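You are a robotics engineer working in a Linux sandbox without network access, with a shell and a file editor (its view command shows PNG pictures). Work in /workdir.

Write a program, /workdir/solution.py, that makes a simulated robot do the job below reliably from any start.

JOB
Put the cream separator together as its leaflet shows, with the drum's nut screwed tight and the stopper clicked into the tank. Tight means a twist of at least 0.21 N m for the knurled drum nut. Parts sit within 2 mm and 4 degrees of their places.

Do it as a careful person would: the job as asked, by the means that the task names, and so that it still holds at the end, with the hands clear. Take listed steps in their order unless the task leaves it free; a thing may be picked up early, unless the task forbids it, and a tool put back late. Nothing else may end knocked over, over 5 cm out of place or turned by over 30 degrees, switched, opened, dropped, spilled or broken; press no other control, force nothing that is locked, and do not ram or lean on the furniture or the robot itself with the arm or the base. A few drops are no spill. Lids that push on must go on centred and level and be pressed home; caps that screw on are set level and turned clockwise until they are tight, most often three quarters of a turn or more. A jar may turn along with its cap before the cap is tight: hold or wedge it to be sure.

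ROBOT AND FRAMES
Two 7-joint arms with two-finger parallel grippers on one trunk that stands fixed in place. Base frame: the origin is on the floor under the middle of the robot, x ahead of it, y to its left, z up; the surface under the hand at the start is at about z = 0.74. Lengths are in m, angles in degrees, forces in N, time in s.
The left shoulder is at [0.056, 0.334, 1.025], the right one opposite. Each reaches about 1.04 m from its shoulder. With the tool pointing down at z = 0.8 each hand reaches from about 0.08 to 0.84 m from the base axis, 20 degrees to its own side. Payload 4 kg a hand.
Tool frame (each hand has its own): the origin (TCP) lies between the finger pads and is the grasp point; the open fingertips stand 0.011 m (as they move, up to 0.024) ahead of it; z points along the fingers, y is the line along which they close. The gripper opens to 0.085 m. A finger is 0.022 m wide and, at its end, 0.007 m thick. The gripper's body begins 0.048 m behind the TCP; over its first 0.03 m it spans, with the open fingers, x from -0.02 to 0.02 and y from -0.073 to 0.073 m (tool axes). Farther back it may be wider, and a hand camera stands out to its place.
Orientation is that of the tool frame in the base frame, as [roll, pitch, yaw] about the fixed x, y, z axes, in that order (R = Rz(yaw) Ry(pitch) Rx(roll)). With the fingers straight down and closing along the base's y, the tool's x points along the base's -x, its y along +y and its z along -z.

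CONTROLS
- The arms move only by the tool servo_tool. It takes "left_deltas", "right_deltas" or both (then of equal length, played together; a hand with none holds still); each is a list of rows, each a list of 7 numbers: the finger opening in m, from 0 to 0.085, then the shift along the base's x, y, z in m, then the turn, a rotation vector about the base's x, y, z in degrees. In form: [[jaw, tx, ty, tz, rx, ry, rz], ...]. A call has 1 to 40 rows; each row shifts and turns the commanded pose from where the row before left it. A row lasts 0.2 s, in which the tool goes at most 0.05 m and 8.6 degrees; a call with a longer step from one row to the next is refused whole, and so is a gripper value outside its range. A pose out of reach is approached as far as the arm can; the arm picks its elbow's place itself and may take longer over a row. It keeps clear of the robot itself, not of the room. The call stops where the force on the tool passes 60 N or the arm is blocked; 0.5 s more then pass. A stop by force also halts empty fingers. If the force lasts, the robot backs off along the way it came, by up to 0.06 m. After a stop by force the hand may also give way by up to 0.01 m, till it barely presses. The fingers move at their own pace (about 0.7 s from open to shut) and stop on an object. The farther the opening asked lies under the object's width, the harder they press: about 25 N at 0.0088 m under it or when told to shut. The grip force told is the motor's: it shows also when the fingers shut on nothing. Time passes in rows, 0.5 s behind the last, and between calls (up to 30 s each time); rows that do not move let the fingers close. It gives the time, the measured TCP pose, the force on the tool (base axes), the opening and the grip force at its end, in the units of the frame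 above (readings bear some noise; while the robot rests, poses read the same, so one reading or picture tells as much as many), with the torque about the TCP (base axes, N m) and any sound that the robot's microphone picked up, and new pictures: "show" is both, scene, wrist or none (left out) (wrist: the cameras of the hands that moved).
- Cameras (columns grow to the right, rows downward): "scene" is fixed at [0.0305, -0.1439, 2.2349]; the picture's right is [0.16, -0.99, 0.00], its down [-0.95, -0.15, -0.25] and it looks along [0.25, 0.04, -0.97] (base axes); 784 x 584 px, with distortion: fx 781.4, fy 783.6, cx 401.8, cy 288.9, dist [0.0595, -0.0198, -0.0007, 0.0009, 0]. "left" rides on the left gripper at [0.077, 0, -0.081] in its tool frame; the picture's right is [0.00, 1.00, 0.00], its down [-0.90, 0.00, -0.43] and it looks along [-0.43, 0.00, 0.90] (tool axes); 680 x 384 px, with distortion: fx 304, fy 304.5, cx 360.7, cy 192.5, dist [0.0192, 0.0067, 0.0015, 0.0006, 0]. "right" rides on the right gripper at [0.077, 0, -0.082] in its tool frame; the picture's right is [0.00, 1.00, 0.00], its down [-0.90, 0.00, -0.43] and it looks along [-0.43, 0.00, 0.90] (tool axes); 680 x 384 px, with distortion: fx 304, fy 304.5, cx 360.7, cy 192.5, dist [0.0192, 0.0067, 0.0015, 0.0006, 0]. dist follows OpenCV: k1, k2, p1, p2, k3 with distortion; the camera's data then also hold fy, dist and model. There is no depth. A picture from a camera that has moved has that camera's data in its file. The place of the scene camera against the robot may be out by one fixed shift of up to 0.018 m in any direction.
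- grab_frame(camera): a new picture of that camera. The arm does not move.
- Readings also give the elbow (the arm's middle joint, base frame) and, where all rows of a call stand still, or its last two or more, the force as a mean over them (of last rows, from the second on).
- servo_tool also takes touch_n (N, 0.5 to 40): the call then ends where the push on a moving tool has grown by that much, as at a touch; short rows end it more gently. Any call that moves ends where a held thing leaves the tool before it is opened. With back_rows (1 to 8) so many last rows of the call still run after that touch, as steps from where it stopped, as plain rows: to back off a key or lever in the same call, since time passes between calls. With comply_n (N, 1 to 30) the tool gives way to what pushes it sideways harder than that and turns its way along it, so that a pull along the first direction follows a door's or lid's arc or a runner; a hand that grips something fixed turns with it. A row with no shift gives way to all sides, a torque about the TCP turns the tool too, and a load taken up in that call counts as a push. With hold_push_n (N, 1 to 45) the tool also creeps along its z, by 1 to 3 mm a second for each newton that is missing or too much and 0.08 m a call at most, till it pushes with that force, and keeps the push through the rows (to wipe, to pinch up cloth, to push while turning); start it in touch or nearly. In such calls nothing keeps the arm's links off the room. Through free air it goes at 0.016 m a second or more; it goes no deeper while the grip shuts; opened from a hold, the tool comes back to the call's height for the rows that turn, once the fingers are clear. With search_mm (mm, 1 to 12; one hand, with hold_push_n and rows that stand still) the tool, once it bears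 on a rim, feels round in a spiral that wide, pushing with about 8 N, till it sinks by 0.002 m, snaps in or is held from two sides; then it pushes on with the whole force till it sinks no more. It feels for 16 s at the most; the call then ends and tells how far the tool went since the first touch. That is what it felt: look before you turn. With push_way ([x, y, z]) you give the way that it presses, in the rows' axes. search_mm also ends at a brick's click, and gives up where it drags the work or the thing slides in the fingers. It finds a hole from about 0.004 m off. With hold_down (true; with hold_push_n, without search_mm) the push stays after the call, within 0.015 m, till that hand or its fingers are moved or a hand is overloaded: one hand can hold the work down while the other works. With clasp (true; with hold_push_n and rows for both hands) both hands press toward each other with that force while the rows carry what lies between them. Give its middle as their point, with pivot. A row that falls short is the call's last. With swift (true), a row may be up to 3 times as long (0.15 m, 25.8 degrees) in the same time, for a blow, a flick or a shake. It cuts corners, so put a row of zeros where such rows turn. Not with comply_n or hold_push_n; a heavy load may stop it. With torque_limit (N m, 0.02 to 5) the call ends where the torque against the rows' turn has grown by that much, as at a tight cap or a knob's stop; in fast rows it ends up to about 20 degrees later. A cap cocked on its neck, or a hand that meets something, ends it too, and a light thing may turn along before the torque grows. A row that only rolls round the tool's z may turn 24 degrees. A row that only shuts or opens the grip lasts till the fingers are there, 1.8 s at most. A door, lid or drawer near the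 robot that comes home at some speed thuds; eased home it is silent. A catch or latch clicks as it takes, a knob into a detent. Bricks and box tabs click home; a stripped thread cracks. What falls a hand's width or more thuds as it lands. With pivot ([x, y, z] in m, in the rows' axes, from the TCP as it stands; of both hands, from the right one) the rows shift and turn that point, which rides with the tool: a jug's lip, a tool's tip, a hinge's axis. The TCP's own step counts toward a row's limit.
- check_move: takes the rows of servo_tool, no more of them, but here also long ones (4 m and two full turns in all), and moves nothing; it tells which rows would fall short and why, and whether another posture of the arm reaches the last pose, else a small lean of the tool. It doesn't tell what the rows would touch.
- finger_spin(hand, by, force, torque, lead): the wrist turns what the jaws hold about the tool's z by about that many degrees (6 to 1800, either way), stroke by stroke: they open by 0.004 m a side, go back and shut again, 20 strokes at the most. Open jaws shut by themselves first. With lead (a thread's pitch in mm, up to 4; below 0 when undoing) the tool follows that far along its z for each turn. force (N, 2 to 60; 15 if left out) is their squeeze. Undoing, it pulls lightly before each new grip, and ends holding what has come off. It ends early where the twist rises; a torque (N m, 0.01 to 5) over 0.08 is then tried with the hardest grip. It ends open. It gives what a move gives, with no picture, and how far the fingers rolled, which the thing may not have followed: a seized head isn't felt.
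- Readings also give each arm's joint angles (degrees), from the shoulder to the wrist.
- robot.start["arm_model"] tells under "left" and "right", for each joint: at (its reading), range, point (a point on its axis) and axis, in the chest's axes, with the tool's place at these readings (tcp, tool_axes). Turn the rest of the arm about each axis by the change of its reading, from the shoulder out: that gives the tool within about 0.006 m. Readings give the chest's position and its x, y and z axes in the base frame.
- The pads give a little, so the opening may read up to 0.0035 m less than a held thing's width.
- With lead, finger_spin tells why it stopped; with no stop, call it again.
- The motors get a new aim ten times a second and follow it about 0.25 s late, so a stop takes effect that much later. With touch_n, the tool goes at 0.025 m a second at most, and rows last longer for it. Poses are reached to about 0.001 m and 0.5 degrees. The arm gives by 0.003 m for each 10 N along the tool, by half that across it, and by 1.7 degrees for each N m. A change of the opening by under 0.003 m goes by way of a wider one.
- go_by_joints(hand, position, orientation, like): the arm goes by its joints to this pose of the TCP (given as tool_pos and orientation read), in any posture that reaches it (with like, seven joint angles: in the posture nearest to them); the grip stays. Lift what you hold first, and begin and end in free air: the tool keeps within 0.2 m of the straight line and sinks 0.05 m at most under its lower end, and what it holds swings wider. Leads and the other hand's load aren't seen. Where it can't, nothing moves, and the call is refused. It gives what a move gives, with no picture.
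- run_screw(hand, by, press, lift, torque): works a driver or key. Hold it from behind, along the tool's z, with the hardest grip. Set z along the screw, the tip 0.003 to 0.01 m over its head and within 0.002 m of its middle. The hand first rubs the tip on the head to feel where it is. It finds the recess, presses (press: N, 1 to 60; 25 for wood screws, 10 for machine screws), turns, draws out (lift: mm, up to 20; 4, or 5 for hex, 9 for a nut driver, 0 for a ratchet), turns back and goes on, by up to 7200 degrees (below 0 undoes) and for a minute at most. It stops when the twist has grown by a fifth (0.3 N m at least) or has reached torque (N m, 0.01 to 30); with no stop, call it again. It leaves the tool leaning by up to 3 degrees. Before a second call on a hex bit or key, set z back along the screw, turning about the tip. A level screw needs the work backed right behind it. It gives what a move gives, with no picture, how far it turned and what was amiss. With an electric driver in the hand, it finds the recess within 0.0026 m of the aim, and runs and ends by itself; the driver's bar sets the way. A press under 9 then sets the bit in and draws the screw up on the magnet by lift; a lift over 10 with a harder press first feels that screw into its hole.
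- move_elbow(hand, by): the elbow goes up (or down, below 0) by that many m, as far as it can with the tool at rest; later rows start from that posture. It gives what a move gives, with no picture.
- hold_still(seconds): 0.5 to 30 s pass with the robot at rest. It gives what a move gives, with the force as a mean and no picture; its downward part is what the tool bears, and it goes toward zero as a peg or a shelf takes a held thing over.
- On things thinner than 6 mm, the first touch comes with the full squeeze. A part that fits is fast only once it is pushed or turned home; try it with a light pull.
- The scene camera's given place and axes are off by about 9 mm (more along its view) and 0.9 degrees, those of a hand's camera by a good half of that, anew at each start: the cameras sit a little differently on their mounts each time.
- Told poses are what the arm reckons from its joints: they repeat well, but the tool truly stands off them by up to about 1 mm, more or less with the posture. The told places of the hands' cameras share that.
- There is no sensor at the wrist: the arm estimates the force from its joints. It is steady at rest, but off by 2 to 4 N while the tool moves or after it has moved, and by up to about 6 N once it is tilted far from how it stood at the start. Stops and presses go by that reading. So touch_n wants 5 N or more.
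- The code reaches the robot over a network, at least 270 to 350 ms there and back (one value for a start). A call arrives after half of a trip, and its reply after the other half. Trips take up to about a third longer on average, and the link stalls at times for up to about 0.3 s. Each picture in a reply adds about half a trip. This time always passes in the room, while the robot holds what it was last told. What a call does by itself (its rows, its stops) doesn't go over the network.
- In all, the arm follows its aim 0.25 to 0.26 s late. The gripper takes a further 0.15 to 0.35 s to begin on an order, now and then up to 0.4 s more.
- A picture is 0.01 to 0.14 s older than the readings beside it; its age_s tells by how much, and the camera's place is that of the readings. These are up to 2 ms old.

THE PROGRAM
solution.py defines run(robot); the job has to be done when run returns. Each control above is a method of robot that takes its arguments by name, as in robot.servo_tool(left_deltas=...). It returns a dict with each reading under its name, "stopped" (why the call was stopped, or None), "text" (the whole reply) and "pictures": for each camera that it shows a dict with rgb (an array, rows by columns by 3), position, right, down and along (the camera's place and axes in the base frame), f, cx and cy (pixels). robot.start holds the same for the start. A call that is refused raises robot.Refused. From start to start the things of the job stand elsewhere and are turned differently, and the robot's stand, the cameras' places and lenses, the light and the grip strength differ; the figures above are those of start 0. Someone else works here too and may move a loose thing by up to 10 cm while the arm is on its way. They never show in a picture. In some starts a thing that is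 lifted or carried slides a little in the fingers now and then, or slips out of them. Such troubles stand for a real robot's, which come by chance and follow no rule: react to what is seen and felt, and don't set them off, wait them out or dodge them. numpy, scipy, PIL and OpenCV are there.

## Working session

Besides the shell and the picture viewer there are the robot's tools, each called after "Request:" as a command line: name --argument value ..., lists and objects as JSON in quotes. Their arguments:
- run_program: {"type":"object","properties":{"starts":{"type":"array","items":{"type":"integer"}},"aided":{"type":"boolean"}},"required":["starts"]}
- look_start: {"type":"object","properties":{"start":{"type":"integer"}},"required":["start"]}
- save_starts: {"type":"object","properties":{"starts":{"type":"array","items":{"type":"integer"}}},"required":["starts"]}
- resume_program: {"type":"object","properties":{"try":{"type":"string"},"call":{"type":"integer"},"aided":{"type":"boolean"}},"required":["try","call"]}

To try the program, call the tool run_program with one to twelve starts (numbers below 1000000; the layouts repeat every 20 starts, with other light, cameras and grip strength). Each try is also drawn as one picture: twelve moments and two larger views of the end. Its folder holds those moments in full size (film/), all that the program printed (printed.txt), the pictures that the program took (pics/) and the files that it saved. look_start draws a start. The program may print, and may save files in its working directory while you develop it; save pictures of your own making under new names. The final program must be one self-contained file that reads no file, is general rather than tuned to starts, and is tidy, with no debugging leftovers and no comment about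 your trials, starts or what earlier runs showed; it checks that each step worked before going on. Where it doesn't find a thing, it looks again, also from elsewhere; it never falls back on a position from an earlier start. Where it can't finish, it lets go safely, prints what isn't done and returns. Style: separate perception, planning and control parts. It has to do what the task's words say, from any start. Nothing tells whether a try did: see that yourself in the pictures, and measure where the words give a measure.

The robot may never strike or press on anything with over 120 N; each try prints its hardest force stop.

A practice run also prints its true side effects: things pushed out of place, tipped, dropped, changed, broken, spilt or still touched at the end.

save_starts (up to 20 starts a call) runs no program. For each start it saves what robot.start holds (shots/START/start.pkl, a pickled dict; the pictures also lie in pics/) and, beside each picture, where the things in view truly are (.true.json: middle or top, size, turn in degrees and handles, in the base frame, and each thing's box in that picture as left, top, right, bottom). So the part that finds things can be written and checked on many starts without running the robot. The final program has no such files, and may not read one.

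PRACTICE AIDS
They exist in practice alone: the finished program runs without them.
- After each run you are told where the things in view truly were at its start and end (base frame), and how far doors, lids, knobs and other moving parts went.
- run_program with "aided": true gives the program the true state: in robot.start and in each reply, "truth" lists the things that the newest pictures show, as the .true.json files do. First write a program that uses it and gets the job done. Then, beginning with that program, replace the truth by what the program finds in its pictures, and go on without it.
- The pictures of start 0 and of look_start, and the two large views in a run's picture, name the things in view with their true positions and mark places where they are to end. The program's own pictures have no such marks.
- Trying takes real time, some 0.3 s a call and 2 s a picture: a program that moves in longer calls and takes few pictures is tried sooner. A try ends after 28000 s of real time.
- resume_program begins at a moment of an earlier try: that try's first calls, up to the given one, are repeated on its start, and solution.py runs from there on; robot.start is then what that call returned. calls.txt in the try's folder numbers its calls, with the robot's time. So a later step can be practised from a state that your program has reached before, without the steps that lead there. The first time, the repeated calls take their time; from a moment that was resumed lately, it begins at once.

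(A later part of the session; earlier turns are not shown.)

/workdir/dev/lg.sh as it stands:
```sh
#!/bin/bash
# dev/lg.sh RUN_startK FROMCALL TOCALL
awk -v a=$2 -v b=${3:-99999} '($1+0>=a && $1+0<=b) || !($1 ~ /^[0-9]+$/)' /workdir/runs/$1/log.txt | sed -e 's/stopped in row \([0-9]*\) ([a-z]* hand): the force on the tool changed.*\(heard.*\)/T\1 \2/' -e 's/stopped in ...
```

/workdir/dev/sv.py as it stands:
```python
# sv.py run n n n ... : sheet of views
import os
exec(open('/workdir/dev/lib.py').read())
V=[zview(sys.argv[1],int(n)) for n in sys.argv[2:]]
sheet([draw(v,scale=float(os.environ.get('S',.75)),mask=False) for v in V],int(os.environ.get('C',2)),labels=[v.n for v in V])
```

Request:
run_program --starts '[80,81,82,83,84,85,86,87]' --aided true

```text
start 80: the program ran to its end; ended at 850 s after 310 calls; force stops 0; side effects: none; picture: runs/019_start80/film.png
truly, at the start (base frame, m): drum base middle [0.546, 0.146, 0.793], turned 11.0 degrees; red sealing ring middle [0.504, 0.342, 0.761], turned -90.0 degrees; cone disc middle [0.314, 0.337, 0.771], turned -90.0 degrees; cone disc middle [0.314, 0.242, 0.771], turned -90.0 degrees; cone disc middle [0.314, 0.147, 0.771], turned -90.0 degrees; cone disc middle [0.404, 0.337, 0.771], turned -90.0 degrees; cone disc middle [0.404, 0.242, 0.771], turned -90.0 degrees; white parting disc middle [0.404, 0.147, 0.781], turned -90.0 degrees; drum hood middle [0.504, 0.242, 0.777], turned -90.0 degrees; blue skim milk spout middle [0.317, -0.255, 0.761], turned -88.0 degrees; yellow cream spout middle [0.484, -0.242, 0.762], turned -88.0 degrees; white float chamber middle [0.431, -0.442, 0.761], turned 99.0 degrees; red float middle [0.289, -0.055, 0.754], turned 82.0 degrees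; milk tank middle [0.715, -0.403, 0.79], turned -92.0 degrees; knurled drum nut middle [0.595, 0.029, 0.746], turned 179.0 degrees; tank stopper middle [0.712, -0.15, 0.798], turned -111.0 degrees
truly, at the end (base frame, m): drum base middle [0.484, -0.039, 0.859], turned -2.0 degrees; red sealing ring middle [0.484, -0.04, 0.831], turned -134.0 degrees; drum hood middle [0.484, -0.04, 0.862], turned -121.0 degrees; blue skim milk spout middle [0.317, -0.255, 0.761], turned -88.0 degrees; yellow cream spout middle [0.484, -0.242, 0.762], turned -88.0 degrees; white float chamber middle [0.431, -0.442, 0.761], turned 99.0 degrees; red float middle [0.289, -0.055, 0.754], turned 82.0 degrees; milk tank middle [0.715, -0.403, 0.79], turned -92.0 degrees; knurled drum nut middle [0.595, 0.029, 0.746], turned 179.0 degrees; tank stopper middle [0.712, -0.15, 0.798], turned -111.0 degrees; drying board middle [0.414, 0.242, 0.76], turned -90.0 degrees; sprouter lid middle [0.344, 0.57, 0.756], turned -90.0 degrees; yellow seed tray middle [0.514, 0.57, 0.762], turned -90.0 degrees
drum base: it has slipped out of the fingers; trying again
sealing ring: it has slipped out of the fingers; trying again
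cone disc: it has slipped out of the fingers; trying again
cone disc: it has slipped out of the fingers; trying again
cone disc: it has slipped out of the fingers; trying again
cone disc: it has slipped out of the fingers; trying again
cone disc: it has slipped out of the fingers; trying again
parting disc: it has slipped out of the fingers; trying again
drum hood: it has slipped out of the fingers; trying again

start 81: the program ran to its end; ended at 843 s after 261 calls; force stops 0; side effects: none; picture: runs/019_start81/film.png
truly, at the start (base frame, m): drum base middle [0.64, 0.161, 0.793], turned -92.0 degrees; red sealing ring middle [0.646, 0.361, 0.761], turned -92.0 degrees; cone disc middle [0.456, 0.363, 0.771], turned -92.0 degrees; cone disc middle [0.453, 0.268, 0.771], turned -92.0 degrees; cone disc middle [0.45, 0.173, 0.771], turned -92.0 degrees; cone disc middle [0.546, 0.36, 0.771], turned -92.0 degrees; cone disc middle [0.543, 0.265, 0.771], turned -92.0 degrees; white parting disc middle [0.54, 0.17, 0.781], turned -92.0 degrees; drum hood middle [0.643, 0.261, 0.777], turned -92.0 degrees; blue skim milk spout middle [0.446, -0.067, 0.761], turned -95.0 degrees; yellow cream spout middle [0.877, -0.157, 0.762], turned 2.0 degrees; white float chamber middle [0.457, -0.315, 0.761], turned -112.0 degrees; red float middle [0.69, -0.115, 0.754], turned -124.0 degrees; milk tank middle [0.748, -0.345, 0.79], turned -95.0 degrees; knurled drum nut middle [0.43, 0.071, 0.746], turned 5.0 degrees; tank stopper middle [0.585, -0.324, 0.798], turned -98.0 degrees
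truly, at the end (base frame, m): drum base middle [0.644, 0.16, 0.793], turned -91.0 degrees; red sealing ring middle [0.646, 0.361, 0.761], turned -92.0 degrees; cone disc middle [0.456, 0.363, 0.771], turned -92.0 degrees; cone disc middle [0.453, 0.268, 0.771], turned -92.0 degrees; cone disc middle [0.45, 0.173, 0.771], turned -92.0 degrees; cone disc middle [0.546, 0.36, 0.771], turned -92.0 degrees; cone disc middle [0.543, 0.267, 0.775], turned -102.0 degrees; drum hood middle [0.644, 0.262, 0.777], turned -92.0 degrees; blue skim milk spout middle [0.61, 0.035, 0.851], turned 140.0 degrees; yellow cream spout middle [0.542, 0.214, 0.83], turned -161.0 degrees; white float chamber middle [0.566, 0.186, 0.792], turned 140.0 degrees; milk tank middle [0.628, 0.007, 0.92], turned -61.0 degrees; knurled drum nut middle [0.43, 0.071, 0.746], turned 5.0 degrees; tank stopper middle [0.585, -0.324, 0.798], turned -98.0 degrees; drying board middle [0.553, 0.264, 0.76], turned -92.0 degrees
blue spout: it has slipped out of the fingers; trying again
blue spout: it has slipped out of the fingers; trying again
yellow spout: it has slipped out of the fingers; trying again
float chamber: it has slipped out of the fingers; trying again
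float: it has slipped out of the fingers; trying again
float: it has slipped out of the fingers; trying again
float: the fingers didn't close on it; trying again
milk tank: it has slipped out of the fingers; trying again
milk tank: it isn't seen in its place; trying again
STOPPED the milk tank wasn't found

start 82: the program ran to its end; ended at 829 s after 305 calls; force stops 0; side effects: none; picture: runs/019_start82/film.png
truly, at the start (base frame, m): drum base middle [0.696, -0.118, 0.784], turned 109.0 degrees; red sealing ring middle [0.552, 0.273, 0.761], turned -91.0 degrees; cone disc middle [0.362, 0.269, 0.771], turned -91.0 degrees; cone disc middle [0.361, 0.174, 0.771], turned -91.0 degrees; cone disc middle [0.36, 0.079, 0.771], turned -91.0 degrees; cone disc middle [0.452, 0.269, 0.771], turned -91.0 degrees; cone disc middle [0.451, 0.174, 0.771], turned -91.0 degrees; white parting disc middle [0.45, 0.079, 0.781], turned -91.0 degrees; drum hood middle [0.551, 0.173, 0.777], turned -91.0 degrees; blue skim milk spout middle [0.377, -0.332, 0.761], turned -87.0 degrees; yellow cream spout middle [0.635, -0.304, 0.762], turned 180.0 degrees; white float chamber middle [0.488, -0.533, 0.761], turned -28.0 degrees; red float middle [0.329, -0.122, 0.754], turned 64.0 degrees; milk tank middle [0.69, -0.476, 0.79], turned 90.0 degrees; knurled drum nut middle [0.4, -0.02, 0.746], turned -81.0 degrees; tank stopper middle [0.441, -0.127, 0.798], turned 35.0 degrees
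truly, at the end (base frame, m): drum base middle [0.534, -0.09, 0.859], turned 85.0 degrees; red sealing ring middle [0.534, -0.09, 0.831], turned -118.0 degrees; drum hood middle [0.535, -0.09, 0.862], turned -123.0 degrees; blue skim milk spout middle [0.377, -0.332, 0.761], turned -87.0 degrees; yellow cream spout middle [0.635, -0.304, 0.762], turned 180.0 degrees; white float chamber middle [0.488, -0.533, 0.761], turned -28.0 degrees; red float middle [0.329, -0.122, 0.754], turned 64.0 degrees; milk tank middle [0.69, -0.476, 0.79], turned 90.0 degrees; knurled drum nut middle [0.4, -0.02, 0.746], turned -81.0 degrees; tank stopper middle [0.441, -0.127, 0.798], turned 35.0 degrees; sprouter lid middle [0.394, 0.52, 0.756], turned -90.0 degrees; drying board middle [0.461, 0.174, 0.76], turned -91.0 degrees; yellow seed tray middle [0.564, 0.52, 0.762], turned -90.0 degrees
drum base: it has slipped out of the fingers; trying again
sealing ring: it has slipped out of the fingers; trying again
cone disc: it has slipped out of the fingers; trying again
cone disc: it has slipped out of the fingers; trying again
cone disc: it has slipped out of the fingers; trying again
cone disc: it has slipped out of the fingers; trying again
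cone disc: it has slipped out of the fingers; trying again
parting disc: it has slipped out of the fingers; trying again
drum hood: it has slipped out of the fingers; trying again

start 83: the program ran to its end; ended at 769 s after 263 calls; force stops 0; side effects: none; picture: runs/019_start83/film.png
truly, at the start (base frame, m): drum base middle [0.628, 0.166, 0.793], turned -133.0 degrees; red sealing ring middle [0.631, 0.405, 0.761], turned -91.0 degrees; cone disc middle [0.441, 0.405, 0.771], turned -91.0 degrees; cone disc middle [0.438, 0.31, 0.771], turned -91.0 degrees; cone disc middle [0.436, 0.215, 0.771], turned -91.0 degrees; cone disc middle [0.531, 0.403, 0.771], turned -91.0 degrees; cone disc middle [0.528, 0.308, 0.771], turned -91.0 degrees; white parting disc middle [0.526, 0.213, 0.781], turned -91.0 degrees; drum hood middle [0.628, 0.305, 0.777], turned -91.0 degrees; blue skim milk spout middle [0.473, -0.186, 0.761], turned -95.0 degrees; yellow cream spout middle [0.635, -0.184, 0.762], turned -83.0 degrees; white float chamber middle [0.455, -0.409, 0.761], turned 149.0 degrees; red float middle [0.431, 0.018, 0.754], turned -5.0 degrees; milk tank middle [0.839, -0.189, 0.79], turned 15.0 degrees; knurled drum nut middle [0.464, -0.05, 0.746], turned 169.0 degrees; tank stopper middle [0.721, -0.354, 0.798], turned -35.0 degrees
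truly, at the end (base frame, m): drum base middle [0.628, 0.166, 0.793], turned -133.0 degrees; red sealing ring middle [0.631, 0.405, 0.761], turned -91.0 degrees; cone disc middle [0.441, 0.405, 0.771], turned -91.0 degrees; cone disc middle [0.438, 0.31, 0.771], turned -91.0 degrees; cone disc middle [0.436, 0.215, 0.771], turned -91.0 degrees; cone disc middle [0.531, 0.403, 0.771], turned -91.0 degrees; cone disc middle [0.528, 0.308, 0.771], turned -91.0 degrees; white parting disc middle [0.526, 0.213, 0.781], turned -91.0 degrees; drum hood middle [0.628, 0.305, 0.777], turned -91.0 degrees; blue skim milk spout middle [0.609, 0.036, 0.849], turned 134.0 degrees; yellow cream spout middle [0.609, -0.015, 0.885], turned -135.0 degrees; white float chamber middle [0.634, 0.01, 0.922], turned -150.0 degrees; milk tank middle [0.635, 0.011, 0.987], turned 30.0 degrees; knurled drum nut middle [0.464, -0.05, 0.746], turned 169.0 degrees; tank stopper middle [0.635, 0.011, 1.007], turned 11.0 degrees; drying board middle [0.538, 0.307, 0.76], turned -91.0 degrees
blue spout: it has slipped out of the fingers; trying again
yellow spout: it has slipped out of the fingers; trying again
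float chamber: it has slipped out of the fingers; trying again
float: it has slipped out of the fingers; trying again
float: it has slipped out of the fingers; trying again
milk tank: it has slipped out of the fingers; trying again
stopper: it has slipped out of the fingers; trying again
stopper: it has slipped out of the fingers; trying again
stopper: it has slipped out of the fingers; trying again

start 84: the program ran to its end; ended at 829 s after 312 calls; force stops 0; side effects: none; picture: runs/019_start84/film.png
truly, at the start (base frame, m): drum base middle [0.483, 0.11, 0.793], turned -71.0 degrees; red sealing ring middle [0.501, 0.353, 0.761], turned -91.0 degrees; cone disc middle [0.311, 0.353, 0.771], turned -91.0 degrees; cone disc middle [0.308, 0.258, 0.771], turned -91.0 degrees; cone disc middle [0.306, 0.163, 0.771], turned -91.0 degrees; cone disc middle [0.401, 0.35, 0.771], turned -91.0 degrees; cone disc middle [0.398, 0.255, 0.771], turned -91.0 degrees; white parting disc middle [0.396, 0.16, 0.781], turned -91.0 degrees; drum hood middle [0.499, 0.231, 0.777], turned -92.0 degrees; blue skim milk spout middle [0.399, -0.218, 0.761], turned -2.0 degrees; yellow cream spout middle [0.754, -0.136, 0.762], turned -5.0 degrees; white float chamber middle [0.326, -0.449, 0.761], turned -91.0 degrees; red float middle [0.356, -0.08, 0.754], turned -114.0 degrees; milk tank middle [0.519, -0.445, 0.79], turned 80.0 degrees; knurled drum nut middle [0.31, 0.012, 0.746], turned -47.0 degrees; tank stopper middle [0.555, -0.172, 0.798], turned -98.0 degrees
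truly, at the end (base frame, m): drum base middle [0.484, -0.04, 0.859], turned -86.0 degrees; red sealing ring middle [0.484, -0.04, 0.831], turned -144.0 degrees; drum hood middle [0.483, -0.039, 0.862], turned -126.0 degrees; blue skim milk spout middle [0.399, -0.218, 0.761], turned -2.0 degrees; yellow cream spout middle [0.754, -0.136, 0.762], turned -5.0 degrees; white float chamber middle [0.326, -0.449, 0.761], turned -91.0 degrees; red float middle [0.356, -0.08, 0.754], turned -114.0 degrees; milk tank middle [0.519, -0.445, 0.79], turned 80.0 degrees; knurled drum nut middle [0.31, 0.012, 0.746], turned -47.0 degrees; tank stopper middle [0.555, -0.172, 0.798], turned -98.0 degrees; drying board middle [0.408, 0.255, 0.76], turned -91.0 degrees; yellow seed tray middle [0.514, 0.57, 0.762], turned -90.0 degrees; separator leaflet middle [0.707, 0.256, 0.873], turned -85.0 degrees
drum base: it has slipped out of the fingers; trying again
sealing ring: it has slipped out of the fingers; trying again
cone disc: it has slipped out of the fingers; trying again
cone disc: it has slipped out of the fingers; trying again
cone disc: it has slipped out of the fingers; trying again
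cone disc: it has slipped out of the fingers; trying again
cone disc: it has slipped out of the fingers; trying again
parting disc: it has slipped out of the fingers; trying again
drum hood: it has slipped out of the fingers; trying again

start 85: the program ran to its end; ended at 640 s after 221 calls; force stops 0; side effects: none; picture: runs/019_start85/film.png
truly, at the start (base frame, m): drum base middle [0.448, 0.063, 0.784], turned -120.0 degrees; red sealing ring middle [0.592, 0.411, 0.761], turned -92.0 degrees; cone disc middle [0.402, 0.412, 0.771], turned -92.0 degrees; cone disc middle [0.399, 0.317, 0.771], turned -92.0 degrees; cone disc middle [0.396, 0.222, 0.771], turned -92.0 degrees; cone disc middle [0.492, 0.409, 0.771], turned -92.0 degrees; cone disc middle [0.489, 0.314, 0.771], turned -92.0 degrees; white parting disc middle [0.486, 0.219, 0.781], turned -92.0 degrees; drum hood middle [0.631, 0.24, 0.777], turned -93.0 degrees; blue skim milk spout middle [0.403, -0.205, 0.761], turned -112.0 degrees; yellow cream spout middle [0.579, -0.245, 0.762], turned -93.0 degrees; white float chamber middle [0.43, -0.4, 0.761], turned -93.0 degrees; red float middle [0.734, -0.151, 0.754], turned -156.0 degrees; milk tank middle [0.743, -0.368, 0.79], turned -88.0 degrees; knurled drum nut middle [0.36, 0.012, 0.746], turned 149.0 degrees; tank stopper middle [0.437, -0.052, 0.798], turned -113.0 degrees
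truly, at the end (base frame, m): drum base middle [0.448, 0.063, 0.784], turned -120.0 degrees; red sealing ring middle [0.592, 0.411, 0.761], turned -92.0 degrees; cone disc middle [0.402, 0.412, 0.771], turned -92.0 degrees; cone disc middle [0.399, 0.317, 0.771], turned -92.0 degrees; cone disc middle [0.396, 0.222, 0.771], turned -92.0 degrees; cone disc middle [0.492, 0.409, 0.771], turned -92.0 degrees; cone disc middle [0.489, 0.314, 0.771], turned -92.0 degrees; white parting disc middle [0.486, 0.219, 0.781], turned -92.0 degrees; drum hood middle [0.631, 0.24, 0.777], turned -93.0 degrees; blue skim milk spout middle [0.559, 0.036, 0.849], turned 134.0 degrees; yellow cream spout middle [0.559, -0.016, 0.885], turned -135.0 degrees; milk tank middle [0.583, 0.01, 0.987], turned -46.0 degrees; knurled drum nut middle [0.36, 0.012, 0.746], turned 149.0 degrees; tank stopper middle [0.457, 0.008, 0.753], turned 134.0 degrees; drying board middle [0.499, 0.314, 0.76], turned -92.0 degrees; sprouter lid middle [0.444, 0.62, 0.756], turned -90.0 degrees
blue spout: it has slipped out of the fingers; trying again
yellow spout: it has slipped out of the fingers; trying again
float chamber: it has slipped out of the fingers; trying again
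float: it has slipped out of the fingers; trying again
float: it has slipped out of the fingers; trying again
milk tank: it has slipped out of the fingers; trying again
stopper: it has slipped out of the fingers; trying again
STOPPED there is no way to take the stopper

start 86: the program ran to its end; ended at 869 s after 322 calls; force stops 0; side effects: none; picture: runs/019_start86/film.png
truly, at the start (base frame, m): drum base middle [0.569, 0.177, 0.793], turned 97.0 degrees; red sealing ring middle [0.543, 0.41, 0.761], turned -80.0 degrees; cone disc middle [0.356, 0.373, 0.771], turned -80.0 degrees; cone disc middle [0.372, 0.28, 0.771], turned -80.0 degrees; cone disc middle [0.388, 0.186, 0.771], turned -80.0 degrees; cone disc middle [0.445, 0.388, 0.771], turned -80.0 degrees; cone disc middle [0.461, 0.294, 0.771], turned -80.0 degrees; white parting disc middle [0.477, 0.201, 0.781], turned -80.0 degrees; drum hood middle [0.56, 0.311, 0.777], turned -80.0 degrees; blue skim milk spout middle [0.386, -0.124, 0.761], turned -73.0 degrees; yellow cream spout middle [0.731, -0.112, 0.762], turned 11.0 degrees; white float chamber middle [0.388, -0.404, 0.761], turned 26.0 degrees; red float middle [0.455, 0.079, 0.754], turned 77.0 degrees; milk tank middle [0.736, -0.401, 0.79], turned -172.0 degrees; knurled drum nut middle [0.388, 0.052, 0.746], turned -102.0 degrees; tank stopper middle [0.761, -0.251, 0.798], turned -124.0 degrees
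truly, at the end (base frame, m): drum base middle [0.534, 0.01, 0.859], turned 86.0 degrees; drum hood middle [0.534, 0.01, 0.862], turned -108.0 degrees; blue skim milk spout middle [0.386, -0.124, 0.761], turned -73.0 degrees; yellow cream spout middle [0.731, -0.112, 0.762], turned 11.0 degrees; white float chamber middle [0.388, -0.404, 0.761], turned 26.0 degrees; red float middle [0.455, 0.079, 0.754], turned 77.0 degrees; milk tank middle [0.736, -0.401, 0.79], turned -172.0 degrees; knurled drum nut middle [0.388, 0.052, 0.746], turned -102.0 degrees; tank stopper middle [0.761, -0.251, 0.798], turned -124.0 degrees; drying board middle [0.471, 0.296, 0.76], turned -80.0 degrees; sprouter lid middle [0.394, 0.62, 0.756], turned -90.0 degrees
drum base: it has slipped out of the fingers; trying again
sealing ring: it has slipped out of the fingers; trying again
sealing ring: it isn't seen in its place; trying again
cone disc: it has slipped out of the fingers; trying again
cone disc: it has slipped out of the fingers; trying again
cone disc: it has slipped out of the fingers; trying again
cone disc: it has slipped out of the fingers; trying again
cone disc: it has slipped out of the fingers; trying again
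parting disc: it has slipped out of the fingers; trying again
drum hood: it has slipped out of the fingers; trying again

start 87: the program ran to its end; ended at 878 s after 304 calls; force stops 0; side effects: none; picture: runs/019_start87/film.png
truly, at the start (base frame, m): drum base middle [0.63, 0.095, 0.793], turned 6.0 degrees; red sealing ring middle [0.595, 0.34, 0.761], turned -90.0 degrees; cone disc middle [0.405, 0.335, 0.771], turned -90.0 degrees; cone disc middle [0.405, 0.24, 0.771], turned -90.0 degrees; cone disc middle [0.405, 0.145, 0.771], turned -90.0 degrees; cone disc middle [0.495, 0.335, 0.771], turned -90.0 degrees; cone disc middle [0.495, 0.24, 0.771], turned -90.0 degrees; white parting disc middle [0.495, 0.145, 0.781], turned -90.0 degrees; drum hood middle [0.624, 0.226, 0.777], turned -138.0 degrees; blue skim milk spout middle [0.442, -0.2, 0.761], turned -81.0 degrees; yellow cream spout middle [0.762, -0.231, 0.762], turned -2.0 degrees; white float chamber middle [0.478, -0.441, 0.761], turned 93.0 degrees; red float middle [0.406, -0.003, 0.754], turned -104.0 degrees; milk tank middle [0.696, -0.414, 0.79], turned -88.0 degrees; knurled drum nut middle [0.717, -0.088, 0.746], turned 113.0 degrees; tank stopper middle [0.579, -0.263, 0.798], turned -98.0 degrees
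truly, at the end (base frame, m): drum base middle [0.63, 0.095, 0.793], turned 6.0 degrees; red sealing ring middle [0.595, 0.34, 0.761], turned -90.0 degrees; cone disc middle [0.405, 0.335, 0.771], turned -90.0 degrees; cone disc middle [0.405, 0.24, 0.771], turned -90.0 degrees; cone disc middle [0.405, 0.145, 0.771], turned -90.0 degrees; cone disc middle [0.495, 0.335, 0.771], turned -90.0 degrees; cone disc middle [0.495, 0.24, 0.771], turned -90.0 degrees; white parting disc middle [0.495, 0.145, 0.781], turned -90.0 degrees; drum hood middle [0.624, 0.226, 0.777], turned -138.0 degrees; blue skim milk spout middle [0.559, -0.014, 0.849], turned 135.0 degrees; yellow cream spout middle [0.56, -0.065, 0.885], turned -134.0 degrees; white float chamber middle [0.584, -0.039, 0.922], turned 152.0 degrees; milk tank middle [0.585, -0.039, 0.987], turned -47.0 degrees; tank stopper middle [0.585, -0.039, 1.007], turned -162.0 degrees; drying board middle [0.505, 0.24, 0.76], turned -90.0 degrees; sprouter lid middle [0.444, 0.57, 0.756], turned -90.0 degrees
blue spout: it has slipped out of the fingers; trying again
yellow spout: it has slipped out of the fingers; trying again
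float chamber: it has slipped out of the fingers; trying again
float: it has slipped out of the fingers; trying again
float: it has slipped out of the fingers; trying again
milk tank: it has slipped out of the fingers; trying again
stopper: it has slipped out of the fingers; trying again
stopper: it has slipped out of the fingers; trying again
stopper: it has slipped out of the fingers; trying again
```

```bash
cd /workdir; grep -c 'lower False' runs/019*/log.txt | tr '\n' ' '; echo; n=$(grep -m1 "didn't close" runs/019_start81/log.txt | awk '{print $1}'); W=170 dev/lg.sh 019_start81 $((n-32)) 250 | grep -v -e 'choose None' -e go_by | head -64
```

```text
runs/019_start80/log.txt:1 runs/019_start81/log.txt:0 runs/019_start82/log.txt:0 runs/019_start83/log.txt:0 runs/019_start84/log.txt:0 runs/019_start85/log.txt:0 runs/019_start86/log.txt:0 runs/019_start87/log.txt:0 
139 422 jaw 0 w0.0 [ 686.6 -117.5 840.1] f [ 0.9 0.9 -0.2]
139 422 LOST w0.0 [ 686.6 -117.5 840.1] chest axes: [[1.0, 0.0, 0.0], [0.0, 1.0, 0.0], [0.0, 0.0, 1.0]]
139 422 PRINT float: it has slipped out of the fingers; trying again
140 424 jaw 34 w33.9 [ 686.6 -117.5 840.1] f [ 0.9 0.9 -0.2]
144 436 find_fallen v60,61,62 float [ 688.8 -116.5 740.6] tilt5.2 yaw52.9 m0.77 err[ 0. -0.3 0.1] ttilt0 cpu109
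147 452 measure v63,64,65 float [ 689.2 -115.5 740.1] tilt0.0 m0.80 err[ 0.2 -0.5 -0.3] ttilt0 bot740.0568222408965
147 452 choose float right cost0.6 lean-15 yaw210>225 to[633.7 10.2 912. ] tt0
148 456 refind v66 float [ 689.4 -115.8 740.1] tilt0.0 m0.82 err[ 0.4 -0.8 -0.3] ttilt0 d[ 0.1 -0.3 0. ]
155 467 jaw 0 w14.0 [ 685.7 -117.8 780.3] f [0.4 0.9 1.5]
155 467 INJECT float
158 471 jaw 0 w0.0 [ 685.4 -118.4 839.8] f [ 0.6 -0.4 -0.8]
158 471 LOST w0.0 [ 685.4 -118.4 839.8] chest axes: [[1.0, 0.0, 0.0], [0.0, 1.0, 0.0], [0.0, 0.0, 1.0]]
158 471 PRINT float: it has slipped out of the fingers; trying again
159 473 jaw 34 w33.9 [ 685.4 -118.4 839.8] f [ 0.7 -0.5 -0.8]
163 485 find_fallen v67,68,69 float [ 689. -115.4 740.5] tilt2.9 m0.78 err[-0.2 0.3 0.1] ttilt0 cpu117
167 504 measure v70,71,72 float [ 689.4 -115.1 740.2] tilt0.0 m0.81 err[ 0.4 -0.1 -0.2] ttilt0 bot740.2227753563732
167 504 choose float right cost0.8 lean-15 yaw210>225 to[633.7 10.2 912. ] tt0
168 509 refind v73 float [ 689.2 -115.3 740.2] tilt0.0 m0.83 err[ 0.2 -0.3 -0.2] ttilt0 d[-0.1 -0.2 0. ]
170 514 jaw 0 w0.0 [ 685.4 -117. 780.3] f [-0.3 0.7 0.6]
170 514 PRINT float: the fingers didn't close on it; trying again
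171 516 jaw 34 w33.9 [ 685.4 -117. 780.3] f [-0.1 0.7 0.7]
175 528 find_fallen v74,75,76 float [ 619.2 -180.4 740.2] tilt0.9 yaw52.7 m0.79 err[-0.9 -0.2 -0.2] ttilt0 cpu124
179 545 measure v77,78,79 float [ 619.7 -180.3 740.1] tilt0.1 m0.81 err[-0.3 -0.3 -0.3] ttilt0 bot740.0507381302707
179 545 choose float right cost0.7 lean15 yaw45>75 to[633.7 10.2 912. ] tt0
180 549 refind v80 float [ 619.7 -180.2 740.1] tilt0.1 m0.79 err[-0.2 -0.2 -0.3] ttilt0 d[ 0.1 0.1 -0. ]
182 554 jaw 0 w14.0 [ 617. -183.3 780.4] f [1.2 1.5 1.9]
184 560 find_held v81 float [633.7 10.6 961.7] tilt0.1 yaw29.9 m0.72 err[-0.3 -0.4 0.3] ttilt0 dhand[0. 0.6 0.1] w14.0
185 566 right [632.3 5.8 952.5] w14.0 T20
185 566 lower True from [ 0. 0.3 49.7] to [-0.8 -0.2 0.3] q3 34
186 567 jaw 34 w34.3 [632.4 5.7 952.4] f [1.7 0.3 0.9]
187 569 find_set_down v82 float [633. 10.2 912. ] tilt0.1 yaw29.9 m0.72 err[-1. 0.2 -0.4] ttilt0 d[-0.6 -0.1 0. ] ok
187 569 === STEP 14 milk tank cpu127
187 569 choose milk tank right cost0.2 lean-0 yaw60>105 to[633.7 10.2 937. ] tt0
188 574 refind v83 milk tank [ 747.1 -345. 740.2] tilt0.0 m0.75 err[-0.9 0. 0.2] ttilt0 d[-0.4 0.2 0.2]
193 582 jaw 0 w2.0 [ 671.1 -300.8 825.9] f [0.8 0.2 0.4]
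193 582 INJECT milk tank
196 587 jaw 0 w0.0 [ 671.4 -301.1 886.9] f [ 2.7 0.9 -1.4]
196 587 LOST w0.0 [ 671.4 -301.1 886.9] chest axes: [[1.0, 0.0, 0.0], [0.0, 1.0, 0.0], [0.0, 0.0, 1.0]]
196 587 PRINT milk tank: it has slipped out of the fingers; trying again
197 589 jaw 24 w24.2 [ 671.4 -301.1 886.9] f [ 2.5 1. -1.5]
201 599 find_fallen v84,85,86 milk tank [ 730.7 -333.1 740.3] tilt0.2 yaw137.5 m0.89 err[-0.5 -0. 0.3] ttilt0 cpu135
204 616 measure v87,88,89 milk tank [ 730.6 -333.2 740. ] tilt0.1 m0.89 err[-0.4 -0.2 -0. ] ttilt0 bot739.8955863529719
204 616 choose milk tank right cost0.2 lean0 yaw-75>-45 to[633.7 10.2 937. ] tt0
205 620 refind v90 milk tank [ 730.9 -332.8 740. ] tilt0.1 m0.79 err[-0.1 0.2 -0. ] ttilt0 d[ 0.3 0.4 -0. ]
213 631 jaw 0 w3.5 [ 646. -355.4 826.2] f [ 1.3 0.8 -0.9]
215 639 find_held v91 milk tank [619.9 26.5 954.1] tilt12.8 yaw30.2 m0.48 err[-2.8 0.1 6.8] ttilt12 dhand[20.8 -0.5 13.4] w3.9
219 644 find_held v92 milk tank [633.2 13.6 957.7] tilt3.1 yaw29.8 m0.64 err[-1.7 0.1 1.6] ttilt3 dhand[4. 1.6 5.2] w3.5
223 648 find_held v93 milk tank [634.4 9.4 959.4] tilt1.0 yaw30.0 m0.68 err[ 0.7 1.2 -0.6] ttilt1 dhand[ 0.9 -0.8 4.7] w3.5
227 653 find_held v94 milk tank [633.1 10. 963.5] tilt0.4 yaw30.1 m0.67 err[ 0.4 0.3 -0.5] ttilt1 dhand[ 0.4 -0.4 -0. ] w3.5
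228 656 lower True from [-0.6 -0.2 26.5] to [-1.2 -0.4 -5.6] q3 2
229 658 jaw 24 w24.2 [ 568.2 -49.3 1044.5] f [ 0.4 0.4 -1.3]
230 660 find_set_down v95 milk tank [633.6 11. 937. ] tilt0.1 yaw29.9 m0.23 err[ 5.5 4. 67. ] ttilt4 d[-0.1 0.7 0. ] ok
232 666 find_set_down v95,96,97 milk tank [629.1 9.1 931.1] tilt0.4 yaw29.9 m0.35 err[ 1.4 2.2 61.1] ttilt4 d[-4.6 -1.2 -5.9] BAD
232 666 PRINT milk tank: it isn't seen in its place; trying again
235 678 find_fallen v98,99,100 None cpu169
242 726 find_fallen v101,102,103,104,105,106 milk tank [567.3 216.7 848.4] tilt174.5 yaw82.6 m0.43 err[ -62.9 205.4 -121.4] ttilt4 cpu187
246 754 measure v107,108,109 None botNone
```

```bash
cd /workdir; export OMP_NUM_THREADS=1; python dev/sv.py 019_start81 90 91 92 94; for f in runs/01[689]*/log.txt; do grep -A3 'refind.*milk tank' $f | grep -e 'jaw 0' -e find_held | sed -e 's/.*jaw 0 \(w[0-9.]*\).*/\1/' -e 's/.*\(tilt[0-9.]*\) yaw.*\(dhand.*\)/\1 \2/' | tr '\n' ' '; echo; done | grep w; sed -n '212,216p' runs/019_start81/calls.txt
```

```text
w2.5 w3.6 tilt0.6 dhand[-0.  -1.   0.7] w3.6 ref[0. 0. 0.]m0.00 tilt0.0 dhand[-0.3 -0.3  0.2] w3.6 ref[0. 0. 0.]m0.00 
w3.6 tilt0.8 dhand[-1.3 -0.5 -0.1] w3.6 ref[0. 0. 0.]m0.00 
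w2.9 tilt0.3 dhand[ 3.1  0.5 -0.9] w2.3 ref[0. 0. 0.]m0.00 
w3.2 tilt0.7 dhand[1.5 0.8 1.2] w3.2 
w3.6 tilt0.6 dhand[-1.2  1.1  0.4] w3.6 
w2.0 tilt1.0 dhand[-1.6 -0.5  0.2] w2.0 
w2.9 tilt0.4 dhand[-2.8 -0.2  1. ] w2.9 tilt0.1 dhand[-0.1 -0.4 -0.1] w2.9 
w3.6 tilt0.4 dhand[0.6 0.7 0.2] w3.6 
w2.0 tilt0.7 dhand[-3.3 -1.2  0.3] w2.0 tilt0.0 dhand[-0.1  0.1 -0.1] w2.0 
w2.0 tilt0.4 dhand[-1.7 -1.3  0.1] w2.0 tilt0.4 dhand[-0.   0.1 -0. ] w2.0 
w2.0 w0.0 w3.5 tilt12.8 dhand[20.8 -0.5 13.4] w3.9 tilt3.1 dhand[4.  1.6 5.2] w3.5 
w2.4 w0.0 w1.9 tilt0.8 dhand[ 2.3 -0.2 -1.4] w1.9 
w1.9 w0.0 w3.2 tilt0.2 dhand[2.2 0.9 1. ] w3.2 
w2.0 w0.0 w3.1 tilt0.4 dhand[3.8 0.8 1.4] w2.4 tilt0.0 dhand[-0.   0.2 -0. ] w2.4 
212 629.7 s servo_tool
213 631.1 s servo_tool
214 633.3 s servo_tool
215 638.7 s servo_tool
216 640.5 s servo_tool
```

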